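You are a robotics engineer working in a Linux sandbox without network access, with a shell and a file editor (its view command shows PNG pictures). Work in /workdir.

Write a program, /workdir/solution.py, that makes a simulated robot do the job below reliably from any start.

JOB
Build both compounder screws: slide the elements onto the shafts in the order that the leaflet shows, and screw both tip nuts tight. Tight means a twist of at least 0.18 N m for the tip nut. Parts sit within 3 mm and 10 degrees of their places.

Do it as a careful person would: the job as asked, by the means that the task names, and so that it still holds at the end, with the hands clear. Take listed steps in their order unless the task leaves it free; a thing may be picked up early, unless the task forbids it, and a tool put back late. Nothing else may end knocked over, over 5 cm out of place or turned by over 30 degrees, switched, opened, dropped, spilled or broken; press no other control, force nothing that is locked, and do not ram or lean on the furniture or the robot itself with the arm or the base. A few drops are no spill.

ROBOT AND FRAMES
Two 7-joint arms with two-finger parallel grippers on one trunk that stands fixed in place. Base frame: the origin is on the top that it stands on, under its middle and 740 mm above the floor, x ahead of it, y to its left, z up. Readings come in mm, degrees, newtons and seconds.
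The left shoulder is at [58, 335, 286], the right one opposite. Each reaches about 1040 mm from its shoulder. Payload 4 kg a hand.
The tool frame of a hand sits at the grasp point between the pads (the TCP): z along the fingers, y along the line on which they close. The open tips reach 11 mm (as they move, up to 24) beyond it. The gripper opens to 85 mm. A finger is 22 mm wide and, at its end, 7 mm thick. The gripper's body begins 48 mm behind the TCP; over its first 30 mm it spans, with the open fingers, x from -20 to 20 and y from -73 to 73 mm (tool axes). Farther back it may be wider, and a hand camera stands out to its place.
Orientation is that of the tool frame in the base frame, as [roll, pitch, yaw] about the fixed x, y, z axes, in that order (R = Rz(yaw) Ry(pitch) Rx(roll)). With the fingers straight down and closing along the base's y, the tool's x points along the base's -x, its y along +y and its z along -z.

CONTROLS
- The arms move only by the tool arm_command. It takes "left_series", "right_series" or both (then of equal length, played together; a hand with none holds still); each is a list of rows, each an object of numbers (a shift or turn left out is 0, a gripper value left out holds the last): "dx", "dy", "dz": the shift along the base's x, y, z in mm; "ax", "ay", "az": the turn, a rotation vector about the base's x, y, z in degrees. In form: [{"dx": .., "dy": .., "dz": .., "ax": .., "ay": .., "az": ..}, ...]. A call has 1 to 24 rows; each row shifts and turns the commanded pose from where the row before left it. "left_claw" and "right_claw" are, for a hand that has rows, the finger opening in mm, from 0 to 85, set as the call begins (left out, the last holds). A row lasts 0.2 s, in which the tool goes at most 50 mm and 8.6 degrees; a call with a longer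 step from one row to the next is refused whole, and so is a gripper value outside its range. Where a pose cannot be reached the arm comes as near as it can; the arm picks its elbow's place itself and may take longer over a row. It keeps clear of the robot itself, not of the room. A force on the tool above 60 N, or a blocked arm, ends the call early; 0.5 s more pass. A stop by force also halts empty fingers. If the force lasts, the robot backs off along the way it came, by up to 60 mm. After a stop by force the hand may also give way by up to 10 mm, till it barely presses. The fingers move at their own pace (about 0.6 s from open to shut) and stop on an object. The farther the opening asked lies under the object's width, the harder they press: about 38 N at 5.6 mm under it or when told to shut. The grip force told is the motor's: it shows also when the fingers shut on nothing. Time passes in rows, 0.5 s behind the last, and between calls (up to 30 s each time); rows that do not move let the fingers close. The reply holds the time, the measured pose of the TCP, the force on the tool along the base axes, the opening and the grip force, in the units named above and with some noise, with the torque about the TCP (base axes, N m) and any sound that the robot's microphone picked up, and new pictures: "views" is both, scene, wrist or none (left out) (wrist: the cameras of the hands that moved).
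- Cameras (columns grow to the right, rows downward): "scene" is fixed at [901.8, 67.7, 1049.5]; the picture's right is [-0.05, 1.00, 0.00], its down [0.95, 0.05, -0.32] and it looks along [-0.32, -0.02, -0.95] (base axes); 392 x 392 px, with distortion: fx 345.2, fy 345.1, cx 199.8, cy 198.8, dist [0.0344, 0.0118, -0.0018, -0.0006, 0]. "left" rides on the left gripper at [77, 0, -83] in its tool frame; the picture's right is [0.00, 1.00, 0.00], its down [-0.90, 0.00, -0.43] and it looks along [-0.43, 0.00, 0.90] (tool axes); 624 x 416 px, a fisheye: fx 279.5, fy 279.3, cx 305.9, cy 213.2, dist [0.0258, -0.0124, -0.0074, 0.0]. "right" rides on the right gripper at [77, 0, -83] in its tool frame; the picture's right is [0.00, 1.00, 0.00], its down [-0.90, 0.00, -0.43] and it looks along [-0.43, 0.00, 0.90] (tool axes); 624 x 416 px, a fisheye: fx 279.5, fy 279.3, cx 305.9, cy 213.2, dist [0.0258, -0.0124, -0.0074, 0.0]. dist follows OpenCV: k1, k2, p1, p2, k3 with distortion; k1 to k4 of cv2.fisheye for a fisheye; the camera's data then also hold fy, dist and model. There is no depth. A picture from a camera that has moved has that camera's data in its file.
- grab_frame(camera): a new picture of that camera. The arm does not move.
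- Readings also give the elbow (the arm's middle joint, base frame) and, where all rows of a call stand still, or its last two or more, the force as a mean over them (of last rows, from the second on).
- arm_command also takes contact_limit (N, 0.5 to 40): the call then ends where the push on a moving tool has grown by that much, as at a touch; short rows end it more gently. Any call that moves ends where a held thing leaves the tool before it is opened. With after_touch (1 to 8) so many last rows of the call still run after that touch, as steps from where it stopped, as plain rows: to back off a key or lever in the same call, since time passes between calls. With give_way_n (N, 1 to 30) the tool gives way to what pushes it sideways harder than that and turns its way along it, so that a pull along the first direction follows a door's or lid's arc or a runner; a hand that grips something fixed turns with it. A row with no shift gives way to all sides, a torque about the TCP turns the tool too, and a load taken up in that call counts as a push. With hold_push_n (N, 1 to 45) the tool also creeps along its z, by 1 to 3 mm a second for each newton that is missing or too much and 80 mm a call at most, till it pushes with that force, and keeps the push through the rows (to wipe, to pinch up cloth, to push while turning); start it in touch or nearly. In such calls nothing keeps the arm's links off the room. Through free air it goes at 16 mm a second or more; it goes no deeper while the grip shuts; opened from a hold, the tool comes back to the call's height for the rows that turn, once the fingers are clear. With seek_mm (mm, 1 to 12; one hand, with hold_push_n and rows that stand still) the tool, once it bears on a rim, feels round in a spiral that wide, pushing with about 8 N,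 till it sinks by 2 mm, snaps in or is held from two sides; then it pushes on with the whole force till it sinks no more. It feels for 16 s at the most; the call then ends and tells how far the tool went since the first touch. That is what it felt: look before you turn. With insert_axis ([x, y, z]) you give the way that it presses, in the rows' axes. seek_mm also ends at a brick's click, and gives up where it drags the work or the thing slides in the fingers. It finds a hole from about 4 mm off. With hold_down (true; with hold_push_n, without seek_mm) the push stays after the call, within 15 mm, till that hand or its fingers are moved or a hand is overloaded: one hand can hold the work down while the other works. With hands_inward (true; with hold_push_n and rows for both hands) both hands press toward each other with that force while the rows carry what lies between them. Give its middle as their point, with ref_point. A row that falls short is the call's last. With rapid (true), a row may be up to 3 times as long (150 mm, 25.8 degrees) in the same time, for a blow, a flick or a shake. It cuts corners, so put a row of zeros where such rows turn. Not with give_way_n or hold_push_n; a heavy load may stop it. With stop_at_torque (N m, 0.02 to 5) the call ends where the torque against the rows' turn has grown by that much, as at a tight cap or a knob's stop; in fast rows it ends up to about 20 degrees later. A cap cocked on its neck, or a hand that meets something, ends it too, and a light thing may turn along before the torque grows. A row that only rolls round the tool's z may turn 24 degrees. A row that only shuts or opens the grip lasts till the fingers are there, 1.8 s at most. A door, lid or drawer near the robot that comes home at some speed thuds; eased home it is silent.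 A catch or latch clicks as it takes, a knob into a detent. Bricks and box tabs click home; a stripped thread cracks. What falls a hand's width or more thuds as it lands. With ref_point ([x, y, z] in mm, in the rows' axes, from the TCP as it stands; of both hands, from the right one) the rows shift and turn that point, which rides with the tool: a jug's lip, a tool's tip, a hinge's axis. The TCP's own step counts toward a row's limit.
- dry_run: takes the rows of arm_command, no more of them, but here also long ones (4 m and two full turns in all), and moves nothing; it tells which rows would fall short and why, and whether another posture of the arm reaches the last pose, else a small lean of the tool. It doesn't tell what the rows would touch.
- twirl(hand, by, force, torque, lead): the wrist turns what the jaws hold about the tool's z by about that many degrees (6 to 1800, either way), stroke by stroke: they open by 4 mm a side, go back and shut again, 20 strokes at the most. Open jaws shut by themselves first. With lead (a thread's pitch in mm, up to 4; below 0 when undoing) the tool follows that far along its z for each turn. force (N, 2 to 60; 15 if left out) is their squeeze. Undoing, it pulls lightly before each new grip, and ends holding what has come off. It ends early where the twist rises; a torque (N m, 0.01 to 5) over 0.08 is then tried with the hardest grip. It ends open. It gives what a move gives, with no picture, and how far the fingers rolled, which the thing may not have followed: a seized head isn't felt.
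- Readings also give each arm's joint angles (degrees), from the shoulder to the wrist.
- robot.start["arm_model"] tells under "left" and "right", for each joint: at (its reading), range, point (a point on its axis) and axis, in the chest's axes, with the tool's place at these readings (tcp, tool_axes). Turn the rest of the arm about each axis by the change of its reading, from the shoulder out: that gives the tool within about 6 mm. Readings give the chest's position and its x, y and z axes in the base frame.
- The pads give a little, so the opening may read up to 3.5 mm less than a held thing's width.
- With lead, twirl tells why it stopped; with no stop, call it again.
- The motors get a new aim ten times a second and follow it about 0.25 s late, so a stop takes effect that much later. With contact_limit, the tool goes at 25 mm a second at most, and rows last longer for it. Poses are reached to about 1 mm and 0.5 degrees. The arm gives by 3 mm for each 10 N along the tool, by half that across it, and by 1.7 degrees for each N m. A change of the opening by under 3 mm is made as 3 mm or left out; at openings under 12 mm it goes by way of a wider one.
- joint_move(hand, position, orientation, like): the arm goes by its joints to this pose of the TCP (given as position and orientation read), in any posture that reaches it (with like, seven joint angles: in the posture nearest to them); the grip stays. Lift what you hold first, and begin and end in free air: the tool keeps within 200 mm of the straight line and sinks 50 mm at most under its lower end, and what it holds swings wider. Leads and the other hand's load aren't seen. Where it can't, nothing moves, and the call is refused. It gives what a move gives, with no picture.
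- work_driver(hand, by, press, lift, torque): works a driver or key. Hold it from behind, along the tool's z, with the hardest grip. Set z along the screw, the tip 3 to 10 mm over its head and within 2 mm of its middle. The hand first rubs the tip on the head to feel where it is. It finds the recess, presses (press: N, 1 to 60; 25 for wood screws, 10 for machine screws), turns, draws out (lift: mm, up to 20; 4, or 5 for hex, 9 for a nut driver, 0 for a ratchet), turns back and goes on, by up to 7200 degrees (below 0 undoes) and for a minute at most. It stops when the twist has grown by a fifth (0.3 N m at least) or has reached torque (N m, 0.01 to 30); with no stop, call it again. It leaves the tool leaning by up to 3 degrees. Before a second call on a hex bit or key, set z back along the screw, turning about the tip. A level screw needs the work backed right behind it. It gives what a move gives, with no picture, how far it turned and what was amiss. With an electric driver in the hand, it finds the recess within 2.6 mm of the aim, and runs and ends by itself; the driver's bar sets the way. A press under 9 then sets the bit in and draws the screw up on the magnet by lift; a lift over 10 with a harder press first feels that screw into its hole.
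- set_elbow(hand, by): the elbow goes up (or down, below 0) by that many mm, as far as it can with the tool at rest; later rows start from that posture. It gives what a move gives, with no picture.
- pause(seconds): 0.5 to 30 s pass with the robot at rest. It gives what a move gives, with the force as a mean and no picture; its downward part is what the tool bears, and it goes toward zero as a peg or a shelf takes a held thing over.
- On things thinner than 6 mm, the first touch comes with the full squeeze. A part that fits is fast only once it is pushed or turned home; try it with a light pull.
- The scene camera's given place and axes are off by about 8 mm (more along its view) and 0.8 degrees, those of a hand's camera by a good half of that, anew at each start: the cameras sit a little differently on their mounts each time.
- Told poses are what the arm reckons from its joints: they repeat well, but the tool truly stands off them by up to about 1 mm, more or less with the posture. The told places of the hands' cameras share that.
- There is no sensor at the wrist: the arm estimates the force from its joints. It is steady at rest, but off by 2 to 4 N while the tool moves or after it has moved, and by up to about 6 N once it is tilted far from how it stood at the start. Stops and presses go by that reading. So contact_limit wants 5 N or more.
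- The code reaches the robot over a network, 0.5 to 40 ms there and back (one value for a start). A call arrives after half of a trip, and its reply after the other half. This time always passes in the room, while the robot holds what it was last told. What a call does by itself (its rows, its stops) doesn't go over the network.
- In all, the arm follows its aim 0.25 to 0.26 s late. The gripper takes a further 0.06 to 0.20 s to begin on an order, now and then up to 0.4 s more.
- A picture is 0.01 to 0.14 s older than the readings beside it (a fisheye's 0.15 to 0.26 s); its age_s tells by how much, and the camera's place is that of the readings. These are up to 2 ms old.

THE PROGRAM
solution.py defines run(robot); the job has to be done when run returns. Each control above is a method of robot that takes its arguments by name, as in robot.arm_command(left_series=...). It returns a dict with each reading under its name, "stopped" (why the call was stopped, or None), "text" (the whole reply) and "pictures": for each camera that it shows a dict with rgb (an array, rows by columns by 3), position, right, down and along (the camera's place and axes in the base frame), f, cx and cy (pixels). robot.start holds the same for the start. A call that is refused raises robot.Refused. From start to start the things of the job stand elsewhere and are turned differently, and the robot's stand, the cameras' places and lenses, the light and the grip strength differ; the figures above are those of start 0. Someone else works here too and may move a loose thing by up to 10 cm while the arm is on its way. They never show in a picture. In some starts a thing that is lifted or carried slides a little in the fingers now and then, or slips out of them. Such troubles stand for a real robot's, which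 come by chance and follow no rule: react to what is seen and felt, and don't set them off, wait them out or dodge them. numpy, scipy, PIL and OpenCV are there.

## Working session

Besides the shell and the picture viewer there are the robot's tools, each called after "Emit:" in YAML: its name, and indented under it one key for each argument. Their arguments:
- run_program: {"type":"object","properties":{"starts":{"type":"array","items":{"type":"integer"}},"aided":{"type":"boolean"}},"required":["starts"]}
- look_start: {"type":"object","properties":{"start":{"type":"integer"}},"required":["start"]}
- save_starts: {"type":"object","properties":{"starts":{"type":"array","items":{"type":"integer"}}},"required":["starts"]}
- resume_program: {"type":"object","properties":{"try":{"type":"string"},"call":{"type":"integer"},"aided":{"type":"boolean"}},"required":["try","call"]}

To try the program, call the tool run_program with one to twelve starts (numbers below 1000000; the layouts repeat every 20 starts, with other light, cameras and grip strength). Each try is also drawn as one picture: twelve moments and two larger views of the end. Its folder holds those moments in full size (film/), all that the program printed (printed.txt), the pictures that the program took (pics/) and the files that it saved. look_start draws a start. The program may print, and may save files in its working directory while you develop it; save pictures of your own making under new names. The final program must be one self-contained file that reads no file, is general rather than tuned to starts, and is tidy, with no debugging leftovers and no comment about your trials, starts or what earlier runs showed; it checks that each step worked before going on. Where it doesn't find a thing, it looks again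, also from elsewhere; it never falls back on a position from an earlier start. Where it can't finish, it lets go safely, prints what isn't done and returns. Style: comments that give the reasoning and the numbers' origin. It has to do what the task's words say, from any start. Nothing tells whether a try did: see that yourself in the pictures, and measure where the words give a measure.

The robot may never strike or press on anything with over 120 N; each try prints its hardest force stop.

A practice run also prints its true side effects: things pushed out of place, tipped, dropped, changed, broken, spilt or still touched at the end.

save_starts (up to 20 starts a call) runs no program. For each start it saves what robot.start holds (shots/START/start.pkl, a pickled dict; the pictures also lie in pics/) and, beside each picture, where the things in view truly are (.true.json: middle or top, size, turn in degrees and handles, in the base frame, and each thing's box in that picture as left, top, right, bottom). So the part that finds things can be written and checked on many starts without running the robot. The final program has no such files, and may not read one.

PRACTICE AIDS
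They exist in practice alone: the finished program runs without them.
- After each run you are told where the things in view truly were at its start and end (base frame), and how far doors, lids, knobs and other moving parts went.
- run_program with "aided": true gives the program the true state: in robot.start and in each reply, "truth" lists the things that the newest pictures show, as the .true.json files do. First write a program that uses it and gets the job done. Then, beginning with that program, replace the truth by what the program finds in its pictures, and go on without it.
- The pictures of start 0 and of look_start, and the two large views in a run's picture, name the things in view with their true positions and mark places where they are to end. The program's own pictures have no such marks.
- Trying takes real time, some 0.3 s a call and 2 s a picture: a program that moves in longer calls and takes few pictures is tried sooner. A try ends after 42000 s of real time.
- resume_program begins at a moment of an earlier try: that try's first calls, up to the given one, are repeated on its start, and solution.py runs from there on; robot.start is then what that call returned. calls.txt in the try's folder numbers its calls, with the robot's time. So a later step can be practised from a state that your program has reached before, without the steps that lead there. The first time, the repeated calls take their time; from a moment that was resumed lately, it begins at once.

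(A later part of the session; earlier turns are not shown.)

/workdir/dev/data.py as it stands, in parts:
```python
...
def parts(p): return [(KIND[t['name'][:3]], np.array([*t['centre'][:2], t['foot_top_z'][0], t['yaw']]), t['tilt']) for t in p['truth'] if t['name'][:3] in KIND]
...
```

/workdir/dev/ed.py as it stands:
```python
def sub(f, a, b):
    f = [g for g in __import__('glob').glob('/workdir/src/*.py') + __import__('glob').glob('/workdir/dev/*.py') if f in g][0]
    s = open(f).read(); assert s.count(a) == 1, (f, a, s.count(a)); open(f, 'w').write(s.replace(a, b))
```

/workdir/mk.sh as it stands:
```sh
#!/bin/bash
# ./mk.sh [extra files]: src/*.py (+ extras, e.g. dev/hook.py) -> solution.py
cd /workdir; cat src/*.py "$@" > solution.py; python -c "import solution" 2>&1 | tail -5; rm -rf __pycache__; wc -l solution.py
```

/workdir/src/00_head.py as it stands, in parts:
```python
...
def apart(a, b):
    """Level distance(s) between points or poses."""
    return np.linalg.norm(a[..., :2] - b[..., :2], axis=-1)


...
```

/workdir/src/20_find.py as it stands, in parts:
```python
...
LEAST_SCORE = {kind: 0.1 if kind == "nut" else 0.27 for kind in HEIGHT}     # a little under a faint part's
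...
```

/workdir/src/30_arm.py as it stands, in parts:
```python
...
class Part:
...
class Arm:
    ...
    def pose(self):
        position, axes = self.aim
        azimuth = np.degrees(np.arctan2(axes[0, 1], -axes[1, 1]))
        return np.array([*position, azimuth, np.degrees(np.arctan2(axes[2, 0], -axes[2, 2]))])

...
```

```bash
cd /workdir && cat src/40_lookout.py
```

```text
# ---------------------------------------------------------------- keeping track of the things

class Lookout:
    """Finds the things, and keeps the bench's picture of them up to date."""

    def __init__(self, robot, bench):
        self.robot, self.bench = robot, bench
        self.dismissed = []         # parts that a close look did not bear out
        self.inspected = []         # spots that turned out to hold no part

    def overviews(self):
        """Views of the whole bench: the scene camera's, and the hands' if more are asked for."""
        yield View(self.robot.grab_frame(camera="scene")["pictures"]["scene"])
        for (x, y), arm in itertools.product(((450, 150), (600, 300), (330, 250)), self.bench.arms):
            with contextlib.suppress(Setback):
                arm.travel(np.array([x, np.copysign(y, arm.shoulder[1]), CLEAR_HEIGHT, 0, 15]))
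                yield arm.look()

    def find_large_things(self):
        """The stand, the leaflet and the trays, to 30 mm. The least scores are 3/4 of a faint one's."""
        bench, middle = self.bench, (500, 0, 0, 0)
        for view in self.overviews():
            if bench.stand is None:
                pose, score = PLATE_OUTLINE.fit([view], middle, (400, 600, 0, 95), 20)
                bench.stand = pose if score > 0.18 else None
            if bench.leaflet is None:
                pose, _ = PANEL_OUTLINE.fit([view], middle, (450, 650, 0, 185), 20)
                pose, score = SHEET_OUTLINE.fit([view], pose, (30, 30, 0, 12), 6)
                bench.leaflet = pose if score > 0.25 else None
            if bench.stand is None or bench.leaflet is None:
                continue
            # A tray lies to either side of the stand, as seen from the leaflet.
            for side in (-90, 90):
                guess = np.r_[bench.stand[:3] + heading(bench.leaflet[3] + side) * 350, 0]
                pose, score = TRAY_OUTLINE.fit([view], guess, (250, 250, 0, 50), 20)
                if score > 0.22 and len(bench.trays) < 2 and all(apart(pose, tray) > 250 for tray in bench.trays):
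                    bench.trays.append(pose)
            if len(bench.trays) == 2:
                bench.area = np.r_[np.mean(bench.trays, 0)[:3], bearing(bench.trays[1] - bench.trays[0])]
                return
        raise Setback("the stand, the leaflet or a tray is not to be seen")

    def survey(self):
        """Each hand looks over the tray on its side, and its camera is calibrated on what it sees there."""
        bench = self.bench
        self.find_large_things()
        for arm, tray in zip(bench.arms, sorted(bench.trays, key=lambda tray: -tray[1])):
            high = arm.look_round(bench.stand[:3], 420, 1)
            self.follow_leaflet(high, 35, doubt=15.0)
            views = arm.look_round(tray[:3], 280, 5)
            if len(views) < 3:
                raise Setback(f"the {arm.side} hand can't look over its tray")
            # The fingers give the camera's shift; the elements' bores, seen from all sides, its turn.
            sightings = [Sighting.of_fingers(views)]
            calibrate(arm.mount, sightings)
            feet, hue = self.hue_map(views, tray, 250)
            sightings += [Sighting.of_bore(views, foot) for foot in peaks(feet, hue, 0.5)[:9]]
            calibrate(arm.mount, sightings)
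            self.follow_leaflet(high, 20, doubt=8.0)
            self.follow_stand(high + views)
            self.scan(views, tray, 280)

    def follow_leaflet(self, views, span, doubt):
        if views and doubt < self.bench.leaflet_doubt:
            pose, score = SHEET_OUTLINE.fit(views, self.bench.leaflet, (span, span, 0, 5), 4)
            if score > 0.23:
                self.bench.leaflet, self.bench.leaflet_doubt = pose, doubt

    def follow_stand(self, views):
        """Returns whether the plate was found: where it was, or else as far off as someone may push it."""
        for span, step in (((8, 8, 0, 4), 2), ((120, 120, 0, 35), 8)):
            pose, score = PLATE_OUTLINE.fit(views, self.bench.stand, span, step)
            if score > 0.22:
                self.bench.stand = pose
                return True
        return False

    def follow_trays(self, views, spot, searches):
        """Refits the trays near a spot, by the first of the searches (span, step) that finds the rim."""
        for tray in self.bench.trays:
            for span, step in searches if beyond(spot[:3], tray, TRAY) < 120 else ():
                # A tray is nearly square, so from afar its length and its width can be mistaken.
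                pose, score = max((RIM_OUTLINE.fit(views, tray + [0, 0, 0, turn], span, step)
                                   for turn in ((0, 90) if len(views) > 2 else (0,))), key=lambda fit: fit[1])
                if score > 0.3:
                    tray[:] = pose
                    break

    def hue_map(self, views, spot, reach):
        """A grid of the places round a spot where a part could stand, and how odd the hue is over each."""
        bench, steps = self.bench, np.arange(-reach, reach)
        feet = (lattice(steps, steps, [0]) + [*spot[:2], 0]).reshape(2 * reach, -1, 3).astype(np.float32)
        feet[..., 2] = bench.floor(feet)
        tent = bench.leaflet - np.r_[heading(bench.leaflet[3]) * LEAFLET[1], 0]
        free = ((bench.distance(feet, bench.parts) > 8) & (beyond(feet, bench.area, WORK_AREA) < 0)
                & (beyond(feet, tent, (2 * LEAFLET[1], LEAFLET[0])) > 0))
        return feet, odd_hue(views, feet + np.float32(UP * 15)) * free

    def scan(self, views, spot, reach):
        """Enters the upright parts that the views show round a spot."""
        bench = self.bench
        self.follow_trays(views, spot, (((40, 40, 0, 4), 2.5), ((110, 110, 0, 25), 5)))
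        feet, hue = self.hue_map(views, spot, reach)
        free = (hue > 0.3) & ((bench.ledge_distance(feet) > 11) | (feet[..., 2] == PLATE[2]))
        found = [Part(kind, pose, score) for score, kind, pose in upright_parts(views, feet, free)]
        for part in found:
            part.failures = max((old.failures for old in bench.parts + self.dismissed
                                 if old.kind == part.kind and apart(old.pose, part.pose) < 5), default=0)
        kept = [old for old in bench.parts if all(apart(old.pose, part.pose) > 25 for part in found)]
        # The kit has only so many of each kind: the likeliest ones are kept.
        ranked = sorted(kept + found, key=lambda part: -part.score / (1 + part.failures))
        bench.parts = [part for kind in HEIGHT
                       for part in [part for part in ranked if part.kind == kind][:bench.loose_count(kind) + 1]]

    def sites(self):
        """Spots from which, taken together, the hands see all of the bench round the trays and the stand."""
        bench = self.bench
        yield from (tray[:3] for tray in bench.trays)
        for turn in (45, 225, 135, 315):
            for thing in (bench.stand, *bench.trays):
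                yield thing[:3] + heading(bench.leaflet[3] + turn) * 160

    def seek(self, kind, spot=None):
        """Looks for a missing part of that kind: round the spot first, then farther and farther off."""
        def found():
            sure = [part for part in bench.parts if part.kind == kind and part.failures < 2]
            return (len(sure) >= bench.loose_count(kind)
                    or any(all(apart(part.pose, old.pose) > 15 for old in known) for part in sure))

        bench, sites = self.bench, list(self.sites())
        if spot is not None:
            sites, self.inspected = [spot * [1, 1, 0]] + sorted(sites, key=lambda site: apart(site, spot)), []
        known = [part for part in bench.parts if part.kind == kind and part.failures < 2]
        for site in sites:
            views = self.look_at(site, 270, 4, (0, 30))
            if len(views) < 2:
                continue
            self.scan(views, site, 200)
            if found() or any(self.inspect(kind, foot) for foot in self.suspects(views, kind, site)):
                return

    def look_at(self, target, distance, count, slant):
        """Views by the nearer hand, and by the other one too if that can't get all round the target."""
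        views = []
        for arm in sorted(self.bench.arms, key=lambda arm: apart(arm.shoulder, target)):
            if len(views) < count - 1:
                views += arm.look_round(target, distance, count - len(views), slant)
        return views

    def suspects(self, views, kind, spot):
        """The two likeliest places round a spot for a tipped part: patches of its colour with edges in them."""
        feet, hue = self.hue_map(views, spot, 200)
        for part in self.bench.parts:
            hue[apart(feet, part.foot) < 30] *= part.failures > 1
        rated = [(any_pose(views, kind, foot)[1] + min(stands_out(views, kind, foot), 0.15), foot)
                 for foot in peaks(feet, hue, 0.4) if all(apart(foot, old) > 12 for old in self.inspected)
                 and has_colour(views, kind, np.r_[foot + UP * (20 - HEIGHT[kind]) * (kind != "nut"), 0])]
        return [foot for rating, foot in sorted(rated, key=lambda one: -one[0])[:2] if rating > 0.17]

    def inspect(self, kind, foot):
        """Looks aslant from all sides, so as to see a tipped part's ends; returns whether there is one."""
        bench = self.bench
        bench.parts = [part for part in bench.parts if apart(part.foot, foot) > 20]
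        views = self.look_at(foot + UP * 15, 190, 6, (25, 45))
        pose, score = any_pose(views, kind, foot) if len(views) > 1 else (None, 0)
        if score < (0.14 if kind == "nut" else 0.17):       # a little under a faint part's
            self.inspected.append(foot)
            return False
        ground, upright = float(bench.floor(pose[:3])), abs(pose[4]) < 7
        bench.parts.append(Part(kind, np.r_[pose[:2], ground, pose[3] + upright * pose[5]],
                                max(score, LEAST_SCORE[kind]), 0.0 if upright else pose[4], pose[2] - ground))
        return True

    def check(self, part, views, span):
        """Refines a part's pose from close views, each of which has to show it there."""
        outline, span = PART_OUTLINE[part.kind], np.array(span) * [1, 1, 1, part.kind != "nut"]
        pose, _ = outline.fit(views, part.pose, span, 1.2)
        if any(outline.fit([view], pose, (1.2, 1.2, 0, 2), 0.6)[1] < 0.75 * LEAST_SCORE[part.kind] for view in views):
            self.dismiss(part)
        if part.kind != "nut":
            # A screw's lower flights mislead as to the turn of its top; the bore's flats don't.
            pose[3] = np.mean([BORE_OUTLINE[part.kind].fit([view], pose, (1, 1, 0, 8), 0.4)[0][3] for view in views])
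        part.pose = pose

    def dismiss(self, part):
        self.bench.parts.remove(part)
        self.dismissed.append(part)
        raise Lost(f"the {part.kind} part is not where it was seen", part.foot)
```

```bash
cd /workdir && cat src/50_build.py
```

```text
# ---------------------------------------------------------------- the job

SQUEEZE = 8.0                       # an opening this far under a part's width gives the full grip
GAPE = 12.0                         # and this far over it leaves 6 mm to either side
LEAST_LIFT = 3.5                    # the fingertips stay so high over the ground
CARRY_HEIGHT = 62.0                 # a part's foot this high passes well over the other parts
TILTS = np.arange(-35.0, 61, 5)     # beyond these the camera or the wrist comes too near the bench


def grasp_point(tilt, lift):
    """Where a part's foot lies in the tool frame when the fingers' lowest edge is lift above it.

    Upright pads take the part in their middle; the more they tilt, the nearer to that edge.
    """
    cos, sin = np.cos(np.radians(tilt)), abs(np.sin(np.radians(tilt)))
    inset = np.maximum(2, FINGER_HALF - abs(tilt) / 4.5)
    x = (inset * cos - lift * sin - FINGER_HALF) * np.copysign(1, tilt)
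    return np.stack([x, 0 * x, FINGER_TIP + inset * sin + lift * cos], -1)


def sight_pose(target, point, above, azimuth, tilt):
    """Pose(s) with a point of the tool so high above a target that the camera sees from nearly overhead."""
    poses = pose_with(point, target + UP * above, azimuth, tilt)
    camera = poses[..., :3] + tool_axes(poses) @ CAMERA_PLACE - target
    # Straight down lies well inside the picture, and clear of the fingers, at tilts of -6 to 20 degrees.
    ahead = camera[..., 2] * np.tan(np.radians(np.clip(tilt, -6, 20) - tilt))
    poses[..., :3] += heading(azimuth) * (ahead - (camera * heading(azimuth)).sum(-1))[..., None]
    return poses


def grip_width(part, twist):
    """How wide a part is between the jaws: one that lies can also be taken by its ends."""
    return np.where(bool(part.lean) & (abs(wrap(twist, 180)) > 45), HEIGHT[part.kind], WIDTH[part.kind])


def lean_cost(part, twist, tilting):
    """Grows with the lean that a held part keeps when the hand tilts; under 45 degrees it falls upright."""
    lean = part.lean - tilting * np.cos(np.radians(twist if part.lean else 0 * twist))
    # An element is the same either way up.
    return (wrap(lean, 360 if part.kind == "nut" else 180) / (20 if part.lean else 0.1)) ** 2


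@dataclass
class Grasp:
    arm: Arm
    part: Part
    twist: float                    # the hand's azimuth less the part's turn
    tilt: float
    lift: float
    shaft: int = None               # None if the part first has to be stood in a better place
    flip: float = 0.0               # the part's turn on the shaft, less the stand's

    @property
    def point(self):
        return grasp_point(self.tilt, self.lift)

    @property
    def width(self):
        return float(grip_width(self.part, self.twist))

    def at(self, foot, turn):
        """The hand's pose with the part's foot there, and the part turned that way."""
        return pose_with(self.point, foot, turn + self.twist, self.tilt)


class Builder:
    def __init__(self, robot):
        self.robot, self.bench = robot, Bench()
        self.bench.arms = [Arm(robot, self.bench, side) for side in ("left", "right")]
        self.lookout = Lookout(robot, self.bench)
        self.tight = [False, False]

    def build(self):
        bench = self.bench
        for arm in bench.arms:
            arm.wake()
        for arm in bench.arms:
            arm.park()
        self.lookout.survey()
        for level, kind in enumerate(ORDER):
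            for attempt in itertools.count():
                shafts = [index for index, stack in enumerate(bench.stacks) if len(stack) == level]
                if not shafts:
                    break
                if attempt == 24:
                    raise Setback(f"too many tries with a {kind} part")
                self.attempt(kind, shafts)

    def attempt(self, kind, shafts):
        """One go at getting a part of that kind onto one of the shafts, or nearer to that."""
        grasp = self.choose(kind, shafts)
        if grasp is None or grasp.part.failures > 1:
            self.lookout.seek(kind, grasp and grasp.part.foot)
            grasp = self.choose(kind, shafts)
        if grasp is None:
            raise Setback(f"no {kind} part is to be found within reach")
        try:
            grasp = self.pick(grasp, shafts)
            if grasp.shaft is None:
                self.set_down(grasp)
                return
            stud = self.thread(grasp, self.carry(grasp))
            if kind == "nut":
                self.tighten(grasp, stud)
            else:
                self.slide_on(grasp, stud)
        except Setback as setback:
            print(f"Trying again: {setback}.")
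            grasp.part.failures += 1
            self.recover(grasp, setback)

    def recover(self, grasp, setback):
        """Empties the hand, and finds the part again."""
        bench, shaft = self.bench, grasp.shaft
        spot = setback.spot if isinstance(setback, Lost) else None
        try:
            self.withdraw(bench.working)
            if spot is not None and shaft is not None and apart(spot, bench.shaft(shaft)) < 30:
                with contextlib.suppress(Setback):
                    spot = None if self.search_shaft(grasp.part.kind, shaft) else spot
            if bench.working.held:
                self.set_down(bench.working.held)
        except Lost as lost:
            spot = lost.spot
        self.withdraw(bench.working)
        if spot is not None:
            self.lookout.seek(grasp.part.kind, spot)

    def withdraw(self, arm):
        """Straight up, from a shaft or from among the parts."""
        on_shaft = self.bench.stand is not None and any(apart(arm.pose, self.bench.shaft(i)) < 30 for i in (0, 1))
        arm.rise(STUD_TOP + 65 if on_shaft else CARRY_HEIGHT + 26)

    # Choosing a grasp

    def choose(self, kind, shafts):
        choices = [self.best_grasp(arm, part, shafts)
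                   for arm in self.bench.arms for part in self.bench.parts if part.kind == kind]
        cost, grasp = min(choices, key=lambda choice: choice[0], default=(np.inf, None))
        return grasp if np.isfinite(cost) else None

    def best_grasp(self, arm, part, shafts):
        """The cost and the Grasp that suit both the part's place and a shaft best."""
        bench, opening = self.bench, WIDTH[part.kind] + GAPE
        # The fingertips stay just above the ground, or else above a tray's rim or the plate.
        lifts = np.maximum([0, TRAY[2] + 2, PLATE[2] + 2] - part.foot[2], LEAST_LIFT)
        by_ends = part.kind != "nut" and abs(part.lean - 90) < 10
        twists = np.arange(0, 360, 10 if not part.lean else 90 if by_ends else 180)
        twist, tilt, lift = lattice(twists, TILTS if part.lean else TILTS[1:-1:2], lifts).T
        azimuth, point = part.pose[3] + twist, grasp_point(tilt, lift)
        poses = pose_with(point, part.foot, azimuth, tilt)
        above = raised(poses, 60) if part.lean else sight_pose(part.foot + UP * part.height, point, 40, azimuth, tilt)
        bite = part.middle + BODY[part.kind] / 2 * abs(np.cos(np.radians(part.lean))) - lift
        cost = (arm.strain(poses, opening, ignore=[part]) + arm.strain(above, opening, ignore=[part])
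                + self.ledge_cost(poses, grip_width(part, twist))
                + lean_cost(part, twist, TILTS[:, None] - tilt).min(0)
                + np.where(bite > 1.5, 12 * np.exp(-bite / 4), np.inf) + np.maximum(tilt / 60, -tilt / 15)
                + abs(wrap(azimuth - arm.pose[3])) / 400 + (arm is not bench.working)
                + apart(part.foot, arm.shoulder) / 500 - 2 * part.score / LEAST_SCORE[part.kind]
                + part.failures * arm.random.uniform(3, 6, len(poses)))     # after a failure, try it another way
        choices = [(cost + 8, None, 0.0)]
        flips = () if part.lean else range(0, 360, 90 if part.kind == "nut" else 180)
        for shaft, flip in itertools.product(shafts, flips):
            turned, total = twist + bench.stand[3] + flip, cost.copy()
            for there in (sight_pose(bench.shaft(shaft, STUD_TOP), point, 30, turned, tilt),
                          pose_with(point, bench.shaft(shaft, STUD_TOP + 40), turned, tilt),
                          pose_with(point, bench.shaft(shaft, self.release_height(shaft)), turned, tilt)):
                able = np.isfinite(total)
                total[able] += arm.strain(there[able], opening, True, [shaft])
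            choices.append((total, shaft, flip))
        total, shaft, flip = min(choices, key=lambda choice: choice[0].min())
        best = np.argmin(total)
        return total[best], Grasp(arm, part, twist[best], tilt[best], lift[best], shaft, flip)

    def ledge_cost(self, poses, widths):
        """Grows as the fingertips, open or closing, come near a rim: pinched with a part, a tray comes along."""
        edges = [(x, 0) for x in np.linspace(-FINGER_HALF, FINGER_HALF, 7)]
        edges += itertools.product((-FINGER_HALF, FINGER_HALF), (4, 8, 12))
        tips = np.array([(x, side * y, FINGER_TIP - back) for x, back in edges for side in (-1, 1)
                         for y in np.linspace(0.1, GAPE / 2 + 8, 6)])
        tips = tips + np.sign(tips) * [0, 0.5, 0] * widths[:, None, None]
        gap = self.bench.ledge_distance(poses[:, None, :3] + tips @ tool_axes(poses).swapaxes(1, 2)).min(1)
        return np.where(gap > 1.8, 3 * np.exp(-gap / 2), np.inf)

    def release_height(self, shaft):
        """How low the hand takes an element: to its seat, or till the palm is 8 mm from the stud."""
        return max(self.bench.seat(shaft) + 0.5, STUD_TOP + 8 + PALM - FINGER_TIP - LEAST_LIFT)

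    def easiest(self, cost_of):
        """The arm and the index of the least of the costs that each arm has for some choices."""
        costs = np.array([cost_of(arm) + 2 * (arm is not self.bench.working) for arm in self.bench.arms])
        if not np.isfinite(costs.min()):
            raise Setback("no hand can get at the shaft")
        index, best = np.unravel_index(np.argmin(costs), costs.shape)
        return self.bench.arms[index], best

    # Handling a part

    def pick(self, grasp, shafts):
        arm, part = grasp.arm, grasp.part
        if part.lean:
            arm.travel(grasp.at(part.foot + UP * (part.height + 12), part.pose[3]), grasp.width + GAPE)
        else:
            grasp = self.approach(grasp, shafts)
        if not self.close_on(arm, grasp.at(part.foot, part.pose[3]), grasp.width, 3 if part.lean else 1.3):
            self.lookout.dismiss(part)
        self.bench.parts.remove(part)
        arm.held = grasp
        arm.line(raised(arm.pose, CARRY_HEIGHT - part.foot[2]))
        return grasp

    def approach(self, grasp, shafts):
        """Looks at an upright part twice on the way down, since it may be moved; returns the final Grasp."""
        arm, part, lookout = grasp.arm, grasp.part, self.lookout
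        arm.travel(sight_pose(part.foot + UP * part.height, grasp.point, 40, part.pose[3] + grasp.twist, grasp.tilt),
                   grasp.width + GAPE)
        views = [arm.look()]
        lookout.follow_trays(views, part.foot, [((8, 8, 0, 3), 1.5)])
        lookout.check(part, views, (12, 12, 0, 90))
        cost, grasp = self.best_grasp(arm, part, shafts)
        if not np.isfinite(cost):
            raise Setback(f"there is no room for the fingers at the {part.kind} part")
        arm.travel(grasp.at(part.foot + UP * (part.height + 12), part.pose[3]), ignore=[part])
        azimuth = part.pose[3] + grasp.twist
        lookout.check(part, views + [arm.look()], (1.5, 1.5, 0, 5))
        return replace(grasp, twist=azimuth - part.pose[3])

    @staticmethod
    def close_on(arm, pose, width, tolerance):
        """Goes down gently and grips; if it meets something or the width is wrong, it opens again."""
        arm.line(pose, 25, contact_limit=8)
        if arm.pose[2] < pose[2] + 2 and abs(arm.grip(width - SQUEEZE) - width + 0.4) < tolerance:
            return True
        arm.grip(width + GAPE)
        return False

    def set_down(self, grasp):
        """Stands the held part on a tray, where there is room and where it is easy to take again."""
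        arm, part, bench = grasp.arm, grasp.part, self.bench
        self.withdraw(arm)
        inside = lattice(np.linspace(-92, 92, 9), np.linspace(-85, 85, 9), [TRAY_FLOOR])
        spots = np.vstack([place(inside, tray) for tray in bench.trays])
        cost = (20 * np.exp(-bench.distance(spots) / 15) + ((apart(spots, arm.shoulder) - 470) / 150) ** 2
                + apart(spots, arm.pose) / 300)
        index, azimuth, tilt = lattice(np.argsort(cost)[:24], np.arange(0, 360, 15),
                                       TILTS if part.lean else [grasp.tilt]).T
        spots, middle = spots[index.astype(int)], grasp_point(grasp.tilt, grasp.lift - part.middle)
        poses = pose_with(middle, spots + UP * BODY[part.kind] / 2, azimuth, tilt)
        cost = (cost[index.astype(int)] + lean_cost(part, grasp.twist, tilt - grasp.tilt)
                + sum(arm.strain(raised(poses, by), grasp.width + GAPE, True) for by in (5, CARRY_HEIGHT))
                + (abs(wrap(azimuth - arm.pose[3])) + abs(tilt - grasp.tilt)) / 300)
        best = np.argmin(cost)
        if not np.isfinite(cost[best]):
            raise Setback("there is no free place on the trays")
        arm.travel(raised(poses[best], CARRY_HEIGHT))
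        arm.line(raised(poses[best], 35))
        if not arm.line(raised(poses[best], -1), 15, contact_limit=6):
            arm.line(raised(arm.pose, 1))
        arm.held = None
        arm.grip(grasp.width + GAPE)
        self.withdraw(arm)
        if part.lean:
            self.lookout.seek(part.kind, spots[best])
        else:
            part.pose = np.r_[spots[best], azimuth[best] - grasp.twist]
            bench.parts.append(part)

    def carry(self, grasp):
        """Takes the part to its shaft, and returns where the camera sees the top of the stud."""
        arm, bench = grasp.arm, self.bench
        for _ in range(3):
            stud, turn = bench.shaft(grasp.shaft, STUD_TOP), bench.stand[3] + grasp.flip
            arm.travel(sight_pose(stud, grasp.point, 30, turn + grasp.twist, grasp.tilt))
            views = [arm.look()]
            if self.lookout.follow_stand(views) and apart(bench.shaft(grasp.shaft), stud) < 10:
                guess = np.r_[bench.shaft(grasp.shaft), 0]
                pose, score = STUD_OUTLINE.fit(views, guess, (2.4, 2.4, 0, 0), 0.6)
                return (pose if score > 0.2 else guess)[:3] + UP * STUD_TOP
        raise Setback("the stand is not where it was seen")

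    def thread(self, grasp, stud):
        """Lowers the bore over the stud, feeling round it if need be; returns where it went on."""
        def sink_at(offset):
            top = grasp.at(stud + offset, turn)
            if apart(top, arm.pose) > 0.8 or arm.pose[2] < top[2] + 9:
                arm.line(raised(arm.pose, 7), 40)
                arm.line(raised(top, arm.pose[2] - top[2]))
            # A nut goes on by 4.5 mm before its thread bites; an element goes on freely by 17 mm.
            arm.line(raised(top, -6.5 if grasp.part.kind == "nut" else -9), 8, contact_limit=6)
            return top[2] - arm.pose[2]

        arm, turn = grasp.arm, self.bench.stand[3] + grasp.flip
        arm.travel(grasp.at(stud + UP * 14, turn), ignore=[grasp.shaft])
        if sink_at(0) > 2.8:
            return stud
        # The part may have slid down in the fingers: a touch beside its bore tells how far.
        beside = min(sink_at(heading(arm.pose[3] + 90) * 7), 0)
        for offset in np.c_[np.vstack([[0, 0], ring(1.3, 6), ring(2.6, 10)]), np.zeros(17)]:
            if sink_at(offset) > beside + 2.8:
                return stud + offset
        raise Setback(f"the {grasp.part.kind} part does not go over the stud")

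    def slide_on(self, grasp, stud):
        """Slides an element down the shaft; below the hand's reach it drops home by its weight."""
        arm, width, turn = grasp.arm, grasp.width, self.bench.stand[3] + grasp.flip
        axis, top = stud * [1, 1, 0], self.bench.seat(grasp.shaft) + grasp.part.height
        arm.held = None             # on the shaft it can't get lost
        # The bore has 4 degrees of play on the flats. One that hangs on them is turned to and fro.
        for wiggle in (0, 0, 6, -6, 12, -12):
            low = grasp.at(axis + UP * self.release_height(grasp.shaft), turn + wiggle)
            if wiggle:
                arm.line(raised(low, arm.pose[2] + 3 - low[2]))
            if not arm.line(low, 20, contact_limit=10):
                arm.line(low, 20, contact_limit=10)
            arm.grip(width + GAPE)
            # The fingers as a gauge: closed 2.5 mm above a seated element's top, they must meet nothing.
            arm.rise(grasp.at(axis + UP * (top + 2.5 - grasp.lift), turn)[2])
            if arm.grip(width - SQUEEZE) < width - SQUEEZE + 2:
                self.bench.stacks[grasp.shaft].append(grasp.part.kind)
                arm.grip(width + GAPE)
                self.withdraw(arm)
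                return
        arm.held = grasp
        raise Setback(f"the {grasp.part.kind} element hangs on the shaft")

    def search_shaft(self, kind, shaft):
        """Feels for a part that slipped over a shaft, and returns whether it is there.

        One that hangs on the stud is taken; one that slid home counts as placed.
        """
        bench, width = self.bench, WIDTH[kind]
        azimuth, tilt = lattice(np.arange(0, 360, 10), TILTS).T
        # Only a hand that leans away from the shaft gets down to the lowest seats.
        over, hung, home = (pose_with(grasp_point(tilt, LEAST_LIFT), bench.shaft(shaft, height), azimuth, tilt)
                            for height in (STUD_TOP + 45, STUD_FOOT, bench.seat(shaft) + HEIGHT[kind] - 16))
        arm, best = self.easiest(lambda arm: abs(tilt) / 60 + sum(arm.strain(poses, width + 2 * GAPE)
                                                                  for poses in (over, hung, home)))
        arm.travel(over[best], width + 2 * GAPE)
        if self.close_on(arm, hung[best], width, 3):
            arm.held = Grasp(arm, Part(kind, np.r_[bench.shaft(shaft), 0]), azimuth[best], tilt[best], LEAST_LIFT)
        elif kind != "nut" and self.close_on(arm, home[best], width, 3):
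            bench.stacks[shaft].append(kind)
            arm.grip(width + GAPE)
        else:
            return False
        return True

    def tighten(self, grasp, stud):
        """Leaves the nut on the stud, takes it again along its axis and screws it down."""
        shaft, opening = grasp.shaft, grasp.width + GAPE
        grasp.arm.held = None
        grasp.arm.grip(opening)
        self.withdraw(grasp.arm)
        foot, point, azimuth = stud - UP * NUT_ENTRY, grasp_point(0.0, 1.5), np.arange(0.0, 360, 10)
        poses, sights = pose_with(point, foot, azimuth, 0.0), sight_pose(foot, point, 45, azimuth, 0.0)
        arm, best = self.easiest(lambda arm: arm.strain(poses, opening, ignore=[shaft]) + arm.strain(sights, opening)
                                 + abs(wrap(azimuth - bearing(stud - arm.shoulder))) / 200)
        arm.travel(sights[best], opening)
        seen, _ = PART_OUTLINE["nut"].fit([arm.look()], np.r_[foot, 0], (3, 3, 0, 0), 0.8)
        pose = pose_with(point, seen[:3], azimuth[best], 0.0)
        arm.travel(raised(pose, 40), ignore=[shaft])
        if not self.close_on(arm, pose, grasp.width, 1.3):
            raise Lost("the nut has come off the stud", stud)
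        self.bench.stacks[shaft].append("nut")
        self.tight[shaft] = self.screw_down(arm)
        arm.grip(opening)
        self.withdraw(arm)
        arm.unwind(arm.pose[:3])

    @staticmethod
    def screw_down(arm):
        """Returns whether the twist rose to the torque asked for, and only near the thread's end."""
        turned = 0.0
        for _ in range(6):
            reply = arm.call("twirl", hand=arm.side, by=900, force=20, torque=NUT_TORQUE, lead=NUT_PITCH)
            turned += reply.get("fingers rolled", 0)
            if "torque asked" in str(reply["stopped"]) and turned > (NUT_TURNS - 1.5) * 360:
                # A short last stroke covers the reading's error; a weak grip slips before it ends.
                arm.call("twirl", hand=arm.side, by=40, force=20, torque=1.5 * NUT_TORQUE, lead=NUT_PITCH)
                return True
            if turned > (NUT_TURNS + 2) * 360:
                break
        return False

    def finish(self):
        """Puts down what is held, takes the hands clear and tells what is left to do."""
        for arm in self.bench.arms:
            with contextlib.suppress(Setback, self.robot.Refused):
                if arm.held:
                    self.set_down(arm.held)
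            with contextlib.suppress(Setback, self.robot.Refused):
                if arm.held:
                    arm.line(raised(arm.pose, FINGER_TIP - arm.pose[2]), 20, contact_limit=6)
                    arm.held = None
                    arm.grip(arm.opening + GAPE)
        with contextlib.suppress(Setback, self.robot.Refused):
            if self.bench.working:
                self.withdraw(self.bench.working)
                self.bench.working.park()
        for number, (stack, tight) in enumerate(zip(self.bench.stacks, self.tight), 1):
            rest = ORDER[len(stack):]
            state = f"it lacks {', '.join(rest)}" if rest else "its nut did not come tight"
            print(f"Shaft {number}: " + ("built, nut tight." if tight else f"NOT done, {state}."))


def run(robot):
    builder = Builder(robot)
    try:
        builder.build()
    except (Setback, robot.Refused) as trouble:
        print(f"Giving up: {trouble}.")
    builder.finish()
```

```bash
cd /workdir && cat dev/hook.py dev/ed.py dev/e_drop.py; cat dev/t_tip.py dev/t_blob.py | head -120
```

```text
# ======== development hook (not part of the final program)
import pickle, sys, time, traceback
np.set_printoptions(precision=1, suppress=True, linewidth=250)
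LOG = []; KIND = {'lon': 'long', 'sho': 'short', 'kne': 'kneading', 'too': 'toothed', 'tip': 'nut'}; B = [None]
def now(): return '%.0f' % B[0].arms[0].reply['time_s']
def short(x):
    if isinstance(x, Grasp): return f'<{x.arm.side[0]} {short(x.part)} az{x.twist + x.part.pose[3]:.0f} t{x.tilt:.0f} l{x.lift:.0f} s{x.shaft} f{x.flip}>'
    if isinstance(x, Part): return f'{x.kind}{x.pose.round(1).tolist()}/{x.score:.2f}/{x.failures}' + (f'/LEAN{x.lean:.0f}m{x.middle:.0f}' if x.lean else '')
    if isinstance(x, Arm): return x.side[0]
    if isinstance(x, View): return 'v'
    if isinstance(x, (list, tuple)): return '(' + ' '.join(map(short, x)) + ')'
    if isinstance(x, (float, np.floating)): return '%.2f' % x
    if isinstance(x, np.ndarray): return str(x.round(1).tolist())
    return str(x)[:60]
def trace(cls, *names):
    for name in names:
        def wrapped(self, *a, _f=getattr(cls, name), _n=name, **k):
            try: r = _f(self, *a, **k)
            except Exception as e: print(now(), _n, short(a), 'RAISED', repr(e)); raise
            print(now(), _n, short(a), '->', short(r))
            if _n == 'scan': print('   parts', short(B[0].parts), 'trays', short(B[0].trays), 'stand', short(B[0].stand), 'leaf', short(B[0].leaflet), B[0].leaflet_doubt, [short(a.mount) for a in B[0].arms])
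            return r
        setattr(cls, name, wrapped)
trace(Builder, *[n for n in ('pick', 'set_down', 'carry', 'thread', 'slide_on', 'tighten', 'choose', 'search_shaft') if hasattr(Builder, n)])
trace(Lookout, *[n for n in ('scan', 'seek', 'check', 'find_large_things', 'inspect', 'suspects') if hasattr(Lookout, n)])
_call, _look, _init, _run = Arm.call, Arm.look, Bench.__init__, run
def init(self): _init(self); B[0] = self
def call(self, control, **k):
    try: return _call(self, control, **k)
    finally:
        r = self.reply
        ex = {n: v for n, v in r.items() if not n.startswith(('left_', 'right_', 'chest', 'time', 'text', 'pic', 'truth', 'stopped', 'arm_m', 'hardest')) and 'allow' not in n and (control != 'set_elbow' or 'reach' not in n)}
        if ex or r['stopped'] or control == 'twirl' or 'contact_limit' in k:
            print('    .' if not ex and 'as was asked' in (r['stopped'] or 'as was asked') else '    NOTE', now(), self.side[0], control[:5], short(self.read('position')), 'F', short(self.read('contact_force')), 'q', self.read('joint angles').round().astype(int).tolist(), 'w', self.opening, (r['stopped'] or '').replace('stopped in row', '')[:70], ex or '')
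def look(self):
    v = _look(self); LOG.append(dict(v.picture, cam=self.side, tag=sys._getframe(1).f_code.co_name, tag2=sys._getframe(2).f_code.co_name, truth=self.reply.get('truth', []), tool=v.tool, width=v.opening, mount=self.mount, t=self.reply['time_s'])); return v
Arm.call, Arm.look, Bench.__init__ = call, look, init
def run(robot):
    t = time.process_time()
    try: _run(robot)
    except Exception: print('CRASH', traceback.format_exc()[-1500:])
    finally:
        pickle.dump(LOG, open('views.pkl', 'wb')); print('cpu', round(time.process_time() - t), 'sim', now(), 'pics', len(LOG)); print('\n' * 3 + ' ' * 2500)
def sub(f, a, b):
    f = [g for g in __import__('glob').glob('/workdir/src/*.py') + __import__('glob').glob('/workdir/dev/*.py') if f in g][0]
    s = open(f).read(); assert s.count(a) == 1, (f, a, s.count(a)); open(f, 'w').write(s.replace(a, b))

def _run(robot):
    b = Builder(robot); bench = b.bench
    for arm in bench.arms: arm.wake()
    for arm in bench.arms: arm.park()
    b.lookout.survey()
    rng = np.random.default_rng(int(robot.start['left_position'][0] * 10) % 1000)
    pickle.dump(dict(trays=bench.trays, stand=bench.stand, leaflet=bench.leaflet), open('bench.pkl', 'wb'))
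    def truth():
        return [t for t in arm.reply.get('truth', []) if t['name'][:3] in KIND]
    todo = sorted(bench.parts, key=lambda p: (b.lookout.nearest_arm(p.foot).side, p.kind != 'nut'))
    for part in todo:
        try:
            arm = b.lookout.nearest_arm(part.foot)
            cost, g = b.best_grasp(arm, part, [])
            if not np.isfinite(cost): continue
            g = b.pick(g, [])
            spots = np.c_[part.foot[:2] + rng.uniform(-130, 130, (600, 2)), np.full(600, rng.choice([35, 45, 80]))]
            ok = (np.min([beyond(spots, t, TRAY) for t in bench.trays], 0) < 45) & (bench.distance(spots * [1, 1, 0]) > 30)
            spots = spots[ok]
            poses = pose_with(g.point, spots, rng.uniform(0, 360, len(spots)), min(g.tilt + 62, 65))
            cost = arm.strain(poses, 60, True)
            if not np.isfinite(cost.min()):
                b.set_down(g); continue
            i = np.argmin(np.maximum(cost, 0.3)); spot = spots[i]
            arm.travel(poses[i])
        except Lost as e:
            if 'slipped' not in str(e): continue
            spot = e.spot
        except Setback as e:
            if not arm.held: continue
            spot = arm.pose[:3]
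        arm.held = None; arm.grip(60); arm.rise(110)
        arm.look_round(spot * [1, 1, 0], 270, 1)
        cands = [t for t in truth() if KIND[t['name'][:3]] == part.kind and all(apart(np.array(t['centre']), p.foot) > 8 for p in bench.parts)]
        if not cands: print('GONE', part.kind); continue
        t = cands[0]; c = np.array(t['centre'])
        print('DROP', part.kind, spot.round(), c, t['tilt'], t['yaw'])
        bench.parts.append(Part(part.kind, np.r_[c[:2], 10, 0]))
        if 8 < t['tilt'] < 172:
            for name, views in (('far', lambda: arm.look_round(c * [1, 1, 0] + [*rng.uniform(-50, 50, 2), 0], 270, 4)), ('close', lambda: arm.look_round(c, 190, 6, (25, 45)))):
                n = len(LOG); views()
                for p in LOG[n:]: p['tag'] = name; p['target'] = t
from t_blob import *
for i, c in enumerate(C):
    if i % 2 != int(sys.argv[1]): continue
    b, lo, t = setup(c); out = []; kind = KIND[c['t2']['name'][:3]]
    if kind != 'nut': continue
    for tag in ('far', 'close'):
        V = [pview(p) for p in c[tag]]
        feet, hue = lo.hue_map(V, t, 70)
        for p in b.parts: hue[apart(feet, p.foot) < 30] = 0
        pk = peaks(feet, hue, 0.3); t0 = time.time()
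        pose, s = any_pose(V, kind, pk[np.argmin(apart(pk, t))])
        mid = pose[:3] + axis_of(pose) * (7.5 if kind == 'nut' else 0)
        out += ['|', (mid - t).round(1), 'az %4.0f lean %3.0f  %.2f' % (wrap(pose[3] - c['t2']['yaw'] - 90, 180), pose[4], s)]
    print('%2d' % i, c['t2']['name'][:5], '%3d' % c['t2']['tilt'], *out, round(time.time() - t0))
from data import *
C = pickle.load(open('/workdir/dev/tipped.pkl', 'rb'))
def setup(c):
    b = Bench(); b.__dict__.update(pickle.load(open(f'/workdir/runs/{c["run"]}/bench.pkl', 'rb')))
    t = np.array(c['t2']['centre'])
    b.parts = [Part(k, p) for k, p, _ in parts(c['close'][-1]) if apart(p, t) > 3]
    return b, Lookout(None, b), t
if __name__ == '__main__':
  for i, c in enumerate(C):
    b, lo, t = setup(c); out = []
    for tag, reach in (('far', 150), ('close', 70)):
        V = [pview(p) for p in c[tag]]
        feet, hue = lo.hue_map(V, t, reach)
        for p in b.parts: hue[apart(feet, p.foot) < 30] = 0
        pk = peaks(feet, hue, 0.3); d = apart(pk, t)
        val = [hue[tuple((p[:2] - feet[0, 0, :2]).round().astype(int))] for p in pk]
        j = np.argmin(d) if len(d) else None
        out += [tag, None if j is None else ((pk[j] - t)[:2], round(float(val[j]), 2))]
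        if tag == 'far': out += [[round(float(v), 2) for k, v in enumerate(val) if k != j][:5]]
    print(i, c['t2']['name'][:5], c['t2']['tilt'], *out)
```

```bash
cd /workdir && cat > /tmp/e1.py <<'EOF'
import sys; sys.path.insert(0, '/workdir/dev')
from ed import sub
sub('30_arm', '''    @property
    def foot(self):
        return self.pose[:3]
''', '''    @property
    def foot(self):
        return self.pose[:3]

    @property
    def sure(self):
        """A faint match may as well be a tipped part, even one of another kind."""
        return self.failures < 2 and self.score >= SURE_SCORE[self.kind]
''')
sub('20_find', '''# a little under a faint part's

# A top's''', '''# a little under a faint part's
SURE_SCORE = {kind: 1.3 * least for kind, least in LEAST_SCORE.items()}

# A top's''')
sub('40_look', "apart(old.pose, part.pose) < 5), default=0)", "apart(old.pose, part.pose) < 10), default=0)")
sub('40_look', "sure = [part for part in bench.parts if part.kind == kind and part.failures < 2]", "sure = [part for part in bench.parts if part.kind == kind and part.sure]")
sub('40_look', "known = [part for part in bench.parts if part.kind == kind and part.failures < 2]", "known = [part for part in bench.parts if part.kind == kind and part.sure]")
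sub('40_look', "hue[apart(feet, part.foot) < 30] *= part.failures > 1", "hue[apart(feet, part.foot) < 30] *= not part.sure")
sub('40_look', '''        bench.parts = [part for part in bench.parts if apart(part.foot, foot) > 20]
        views =''', '''        bench.parts = [part for part in bench.parts if part.kind != kind or apart(part.foot, foot) > 20]
        views =''')
sub('40_look', '''        bench.parts.append(Part(kind, np.r_[pose[:2], ground, pose[3] + upright * pose[5]],
                                max(score, LEAST_SCORE[kind]),''', '''        bench.parts = [part for part in bench.parts if apart(part.foot, pose) > 20]
        bench.parts.append(Part(kind, np.r_[pose[:2], ground, pose[3] + upright * pose[5]],
                                max(score, SURE_SCORE[kind]),''')
EOF
python /tmp/e1.py && bash mk.sh dev/hook.py
```

```text
1619 solution.py
```

Emit:
run_program:
  starts: [421,463]
  aided: true

```text
start 421: the program ran to its end; ended at 1023 s after 340 calls; force stops 0; side effects: none; picture: runs/016_start421/film.png
truly, at the start (base frame, mm): screw shaft stand middle [592.0, -17.0, 88.0], turned 142.0 degrees; long conveying element middle [193.0, -135.0, 19.0], turned 70.0 degrees; long conveying element middle [602.0, 138.0, 15.0], turned 105.0 degrees; short conveying element middle [323.0, -179.0, 13.0], turned -44.0 degrees; short conveying element middle [137.0, -83.0, 9.0], turned -64.0 degrees; kneading block middle [286.0, -126.0, 17.0], turned -61.0 degrees; kneading block middle [601.0, 376.0, 13.0], turned -120.0 degrees; long conveying element middle [296.0, -49.0, 19.0], turned -47.0 degrees; long conveying element middle [661.0, 336.0, 19.0], turned 45.0 degrees; toothed mixing element middle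 [763.0, 210.0, 12.0], turned 95.0 degrees; toothed mixing element middle [841.0, 298.0, 12.0], turned -61.0 degrees; short conveying element middle [569.0, 282.0, 13.0], turned -76.0 degrees; short conveying element middle [332.0, -93.0, 13.0], turned -132.0 degrees; tip nut middle [718.0, 319.0, 18.0], turned -36.0 degrees; tip nut middle [441.0, -198.0, 14.0], turned 28.0 degrees; compounder screw leaflet middle [317.0, 288.0, 133.0], turned 40.0 degrees
truly, at the end (base frame, mm): screw shaft stand middle [592.0, -17.0, 88.0], turned 142.0 degrees; long conveying element middle [632.0, -48.0, 43.0], turned 142.0 degrees; long conveying element middle [632.0, -48.0, 116.0], turned 141.0 degrees; short conveying element middle [553.0, 13.0, 67.0], turned 142.0 degrees; short conveying element middle [553.0, 13.0, 156.0], turned 140.0 degrees; kneading block middle [553.0, 13.0, 88.0], turned 141.0 degrees; kneading block middle [632.0, -48.0, 88.0], turned 143.0 degrees; long conveying element middle [553.0, 13.0, 43.0], turned 138.0 degrees; long conveying element middle [553.0, 13.0, 116.0], turned -37.0 degrees; toothed mixing element middle [553.0, 13.0, 139.0], turned -40.0 degrees; toothed mixing element middle [632.0, -48.0, 139.0], turned -38.0 degrees; short conveying element middle [632.0, -48.0, 156.0], turned 140.0 degrees; short conveying element middle [632.0, -48.0, 67.0], turned 139.0 degrees; tip nut middle [632.0, -48.0, 178.0], turned -3.0 degrees; tip nut middle [553.0, 13.0, 178.0], turned 49.0 degrees; compounder screw leaflet middle [317.0, 288.0, 133.0], turned 40.0 degrees

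start 463: the program ran to its end; ended at 994 s after 331 calls; force stops 0; side effects: none; picture: runs/016_start463/film.png
truly, at the start (base frame, mm): screw shaft stand middle [544.0, -59.0, 88.0], turned -24.0 degrees; long conveying element middle [289.0, -251.0, 19.0], turned -72.0 degrees; long conveying element middle [702.0, 258.0, 19.0], turned 59.0 degrees; short conveying element middle [202.0, -152.0, 13.0], turned -136.0 degrees; short conveying element middle [206.0, -18.0, 9.0], turned -75.0 degrees; kneading block middle [349.0, -122.0, 17.0], turned -48.0 degrees; kneading block middle [718.0, 392.0, 17.0], turned 45.0 degrees; long conveying element middle [324.0, -55.0, 19.0], turned -94.0 degrees; long conveying element middle [818.0, 288.0, 19.0], turned 121.0 degrees; toothed mixing element middle [779.0, 206.0, 12.0], turned -150.0 degrees; toothed mixing element middle [897.0, 320.0, 8.0], turned -76.0 degrees; short conveying element middle [566.0, 153.0, 9.0], turned 76.0 degrees; short conveying element middle [394.0, -190.0, 13.0], turned -111.0 degrees; tip nut middle [733.0, 152.0, 18.0], turned 149.0 degrees; tip nut middle [306.0, -333.0, 14.0], turned -45.0 degrees; compounder screw leaflet middle [345.0, 316.0, 133.0], turned 36.0 degrees
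truly, at the end (base frame, mm): screw shaft stand middle [544.0, -59.0, 88.0], turned -24.0 degrees; long conveying element middle [499.0, -39.0, 43.0], turned -26.0 degrees; long conveying element middle [499.0, -39.0, 116.0], turned -21.0 degrees; short conveying element middle [499.0, -39.0, 156.0], turned -25.0 degrees; short conveying element middle [590.0, -79.0, 67.0], turned -21.0 degrees; kneading block middle [590.0, -79.0, 88.0], turned 155.0 degrees; kneading block middle [498.0, -39.0, 88.0], turned -21.0 degrees; long conveying element middle [590.0, -79.0, 43.0], turned 157.0 degrees; long conveying element middle [590.0, -79.0, 116.0], turned 153.0 degrees; toothed mixing element middle [499.0, -39.0, 139.0], turned 157.0 degrees; toothed mixing element middle [590.0, -79.0, 139.0], turned -26.0 degrees; short conveying element middle [590.0, -79.0, 156.0], turned -25.0 degrees; short conveying element middle [498.0, -39.0, 67.0], turned -28.0 degrees; tip nut middle [499.0, -39.0, 178.0], turned 99.0 degrees; tip nut middle [590.0, -79.0, 178.0], turned -40.0 degrees; compounder screw leaflet middle [345.0, 316.0, 133.0], turned 36.0 degrees
```

```bash
cd /workdir && for s in 421 463; do echo == $s; grep -E "RAISED|NOTE|Trying|Giving|CRASH|Shaft|seek|inspect|suspects|twirl|cpu|set_down" runs/016_start$s/printed.txt | cut -c1-260 | head -40; done; ls runs/016_start421
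```

```text
== 421
259 check (kneading[285.5, -125.9, 4.0, 118.6]/0.58/0 (v) (12 12 0 90)) RAISED Lost('the kneading part is not where it was seen')
259 pick (<r kneading[285.5, -125.9, 4.0, 118.6]/0.58/0 az159 t10 l4 s0 f0> (0 1)) RAISED Lost('the kneading part is not where it was seen')
Trying again: the kneading part is not where it was seen.
282 seek (kneading [285.5, -125.9, 4.0]) -> None
    NOTE 416 l arm_c [662.0, 143.1, 160.1] F [0.5, 0.3, 0.3] q [16, 43, -1, 71, -2, 56, 16] w 26.0  5 (left hand): the held thing left the tool; the commanded pose is no 
416 carry (<l toothed[763.3, 209.4, 4.0, 93.6]/0.42/0 az313 t10 l4 s0 f180>) RAISED Lost('the part slipped out of the fingers')
Trying again: the part slipped out of the fingers.
432 seek (toothed [662.0, 143.1, 160.1]) -> None
    NOTE 561 l arm_c [632.4, -45.2, 191.1] F [0.1, 0.0, 2.1] q [23, 48, -7, 59, -11, 61, 54] w 27.5  1 (left hand): the held thing left the tool; the commanded pose is no 
    NOTE 650 l twirl [552.9, 13.2, 193.6] F [-1.3, 0.9, 0.7] q [14, 48, -42, 64, 31, 77, 158] w 41.2  {'fingers rolled': 900.0, 'strokes': 6}
    NOTE 722 l twirl [553.0, 13.0, 191.9] F [-0.5, 0.0, 0.7] q [13, 50, -45, 64, 33, 78, 158] w 41.2  {'fingers rolled': 900.0, 'strokes': 6}
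    NOTE 770 l twirl [552.3, 13.3, 191.4] F [-0.6, -0.9, 0.3] q [29, 42, -7, 66, 5, 71, 10] w 40.7 the twist at the wrist rose to the torque asked for {'fingers rolled': 373.0, 'strokes': 5}
    NOTE 785 l twirl [552.5, 13.1, 191.2] F [0.7, 0.4, -0.2] q [24, 44, -18, 65, 13, 72, 52] w 39.9  {'fingers rolled': 40.0, 'strokes': 2}
    NOTE 879 l twirl [631.8, -48.2, 193.5] F [-0.7, -1.4, 2.2] q [29, 62, -20, 26, 18, 93, 152] w 40.7  {'fingers rolled': 880.0, 'strokes': 6}
    NOTE 950 l twirl [631.5, -48.3, 191.1] F [0.6, -0.9, 0.7] q [29, 62, -21, 28, 18, 91, 152] w 40.7  {'fingers rolled': 900.0, 'strokes': 6}
    NOTE 998 l twirl [631.3, -48.3, 189.7] F [0.3, -0.6, 2.1] q [33, 62, -1, 26, 0, 92, -1] w 40.7 the twist at the wrist rose to the torque asked for {'fingers rolled': 373.0, 'strokes': 5}
    NOTE 1013 l twirl [631.5, -48.0, 189.6] F [0.4, 0.1, 2.0] q [32, 62, -6, 26, 5, 92, 40] w 40.7  {'fingers rolled': 40.0, 'strokes': 2}
Shaft 1: built, nut tight.
Shaft 2: built, nut tight.
cpu 101 sim 1023 pics 67
== 463
293 seek (kneading None) -> None
446 carry (<l toothed[897.1, 320.3, 0.0, 105.1]/0.44/0 az395 t40 l4 s1 f0>) RAISED Setback('the stand is not where it was seen')
Trying again: the stand is not where it was seen.
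457 set_down (<l toothed[352.1, -76.3, 4.0, -49.5]/0.44/1 az240 t40 l4 s1 f0>) -> None
    NOTE 635 l twirl [498.9, -39.1, 193.9] F [-0.6, 0.2, -0.4] q [18, 49, -48, 67, 36, 77, 157] w 40.9  {'fingers rolled': 900.0, 'strokes': 6}
    NOTE 707 l twirl [498.9, -39.1, 191.8] F [-1.2, 0.0, -0.4] q [18, 49, -48, 68, 35, 77, 158] w 40.9  {'fingers rolled': 900.0, 'strokes': 6}
    NOTE 748 l twirl [499.3, -38.9, 190.5] F [-0.5, -0.3, -0.5] q [21, 46, -39, 67, 28, 75, 120] w 40.9 the twist at the wrist rose to the torque asked for {'fingers rolled': 336.0, 'strokes': 4}
    NOTE 754 l twirl [499.5, -39.3, 190.7] F [-0.4, -0.4, -1.0] q [18, 49, -48, 67, 34, 77, 155] w 40.3  {'fingers rolled': 40.0, 'strokes': 1}
    NOTE 851 l twirl [590.4, -79.1, 193.3] F [-1.5, -0.8, -0.1] q [31, 60, -27, 34, 24, 90, 154] w 40.9  {'fingers rolled': 880.0, 'strokes': 6}
    NOTE 922 l twirl [589.7, -78.9, 190.7] F [-0.1, -0.6, 0.0] q [30, 59, -28, 35, 24, 89, 154] w 40.9  {'fingers rolled': 900.0, 'strokes': 6}
    NOTE 971 l twirl [589.9, -78.8, 189.2] F [-1.7, -0.8, -0.4] q [37, 57, -3, 36, 3, 86, 9] w 40.9 the twist at the wrist rose to the torque asked for {'fingers rolled': 373.0, 'strokes': 5}
    NOTE 985 l twirl [590.2, -79.0, 189.1] F [-0.7, -1.5, -0.2] q [35, 58, -11, 35, 9, 87, 53] w 40.0  {'fingers rolled': 40.0, 'strokes': 2}
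Shaft 1: built, nut tight.
Shaft 2: built, nut tight.
cpu 89 sim 994 pics 65
calls.txt
film
film.png
pics
printed.txt
solution.py
views.pkl
```

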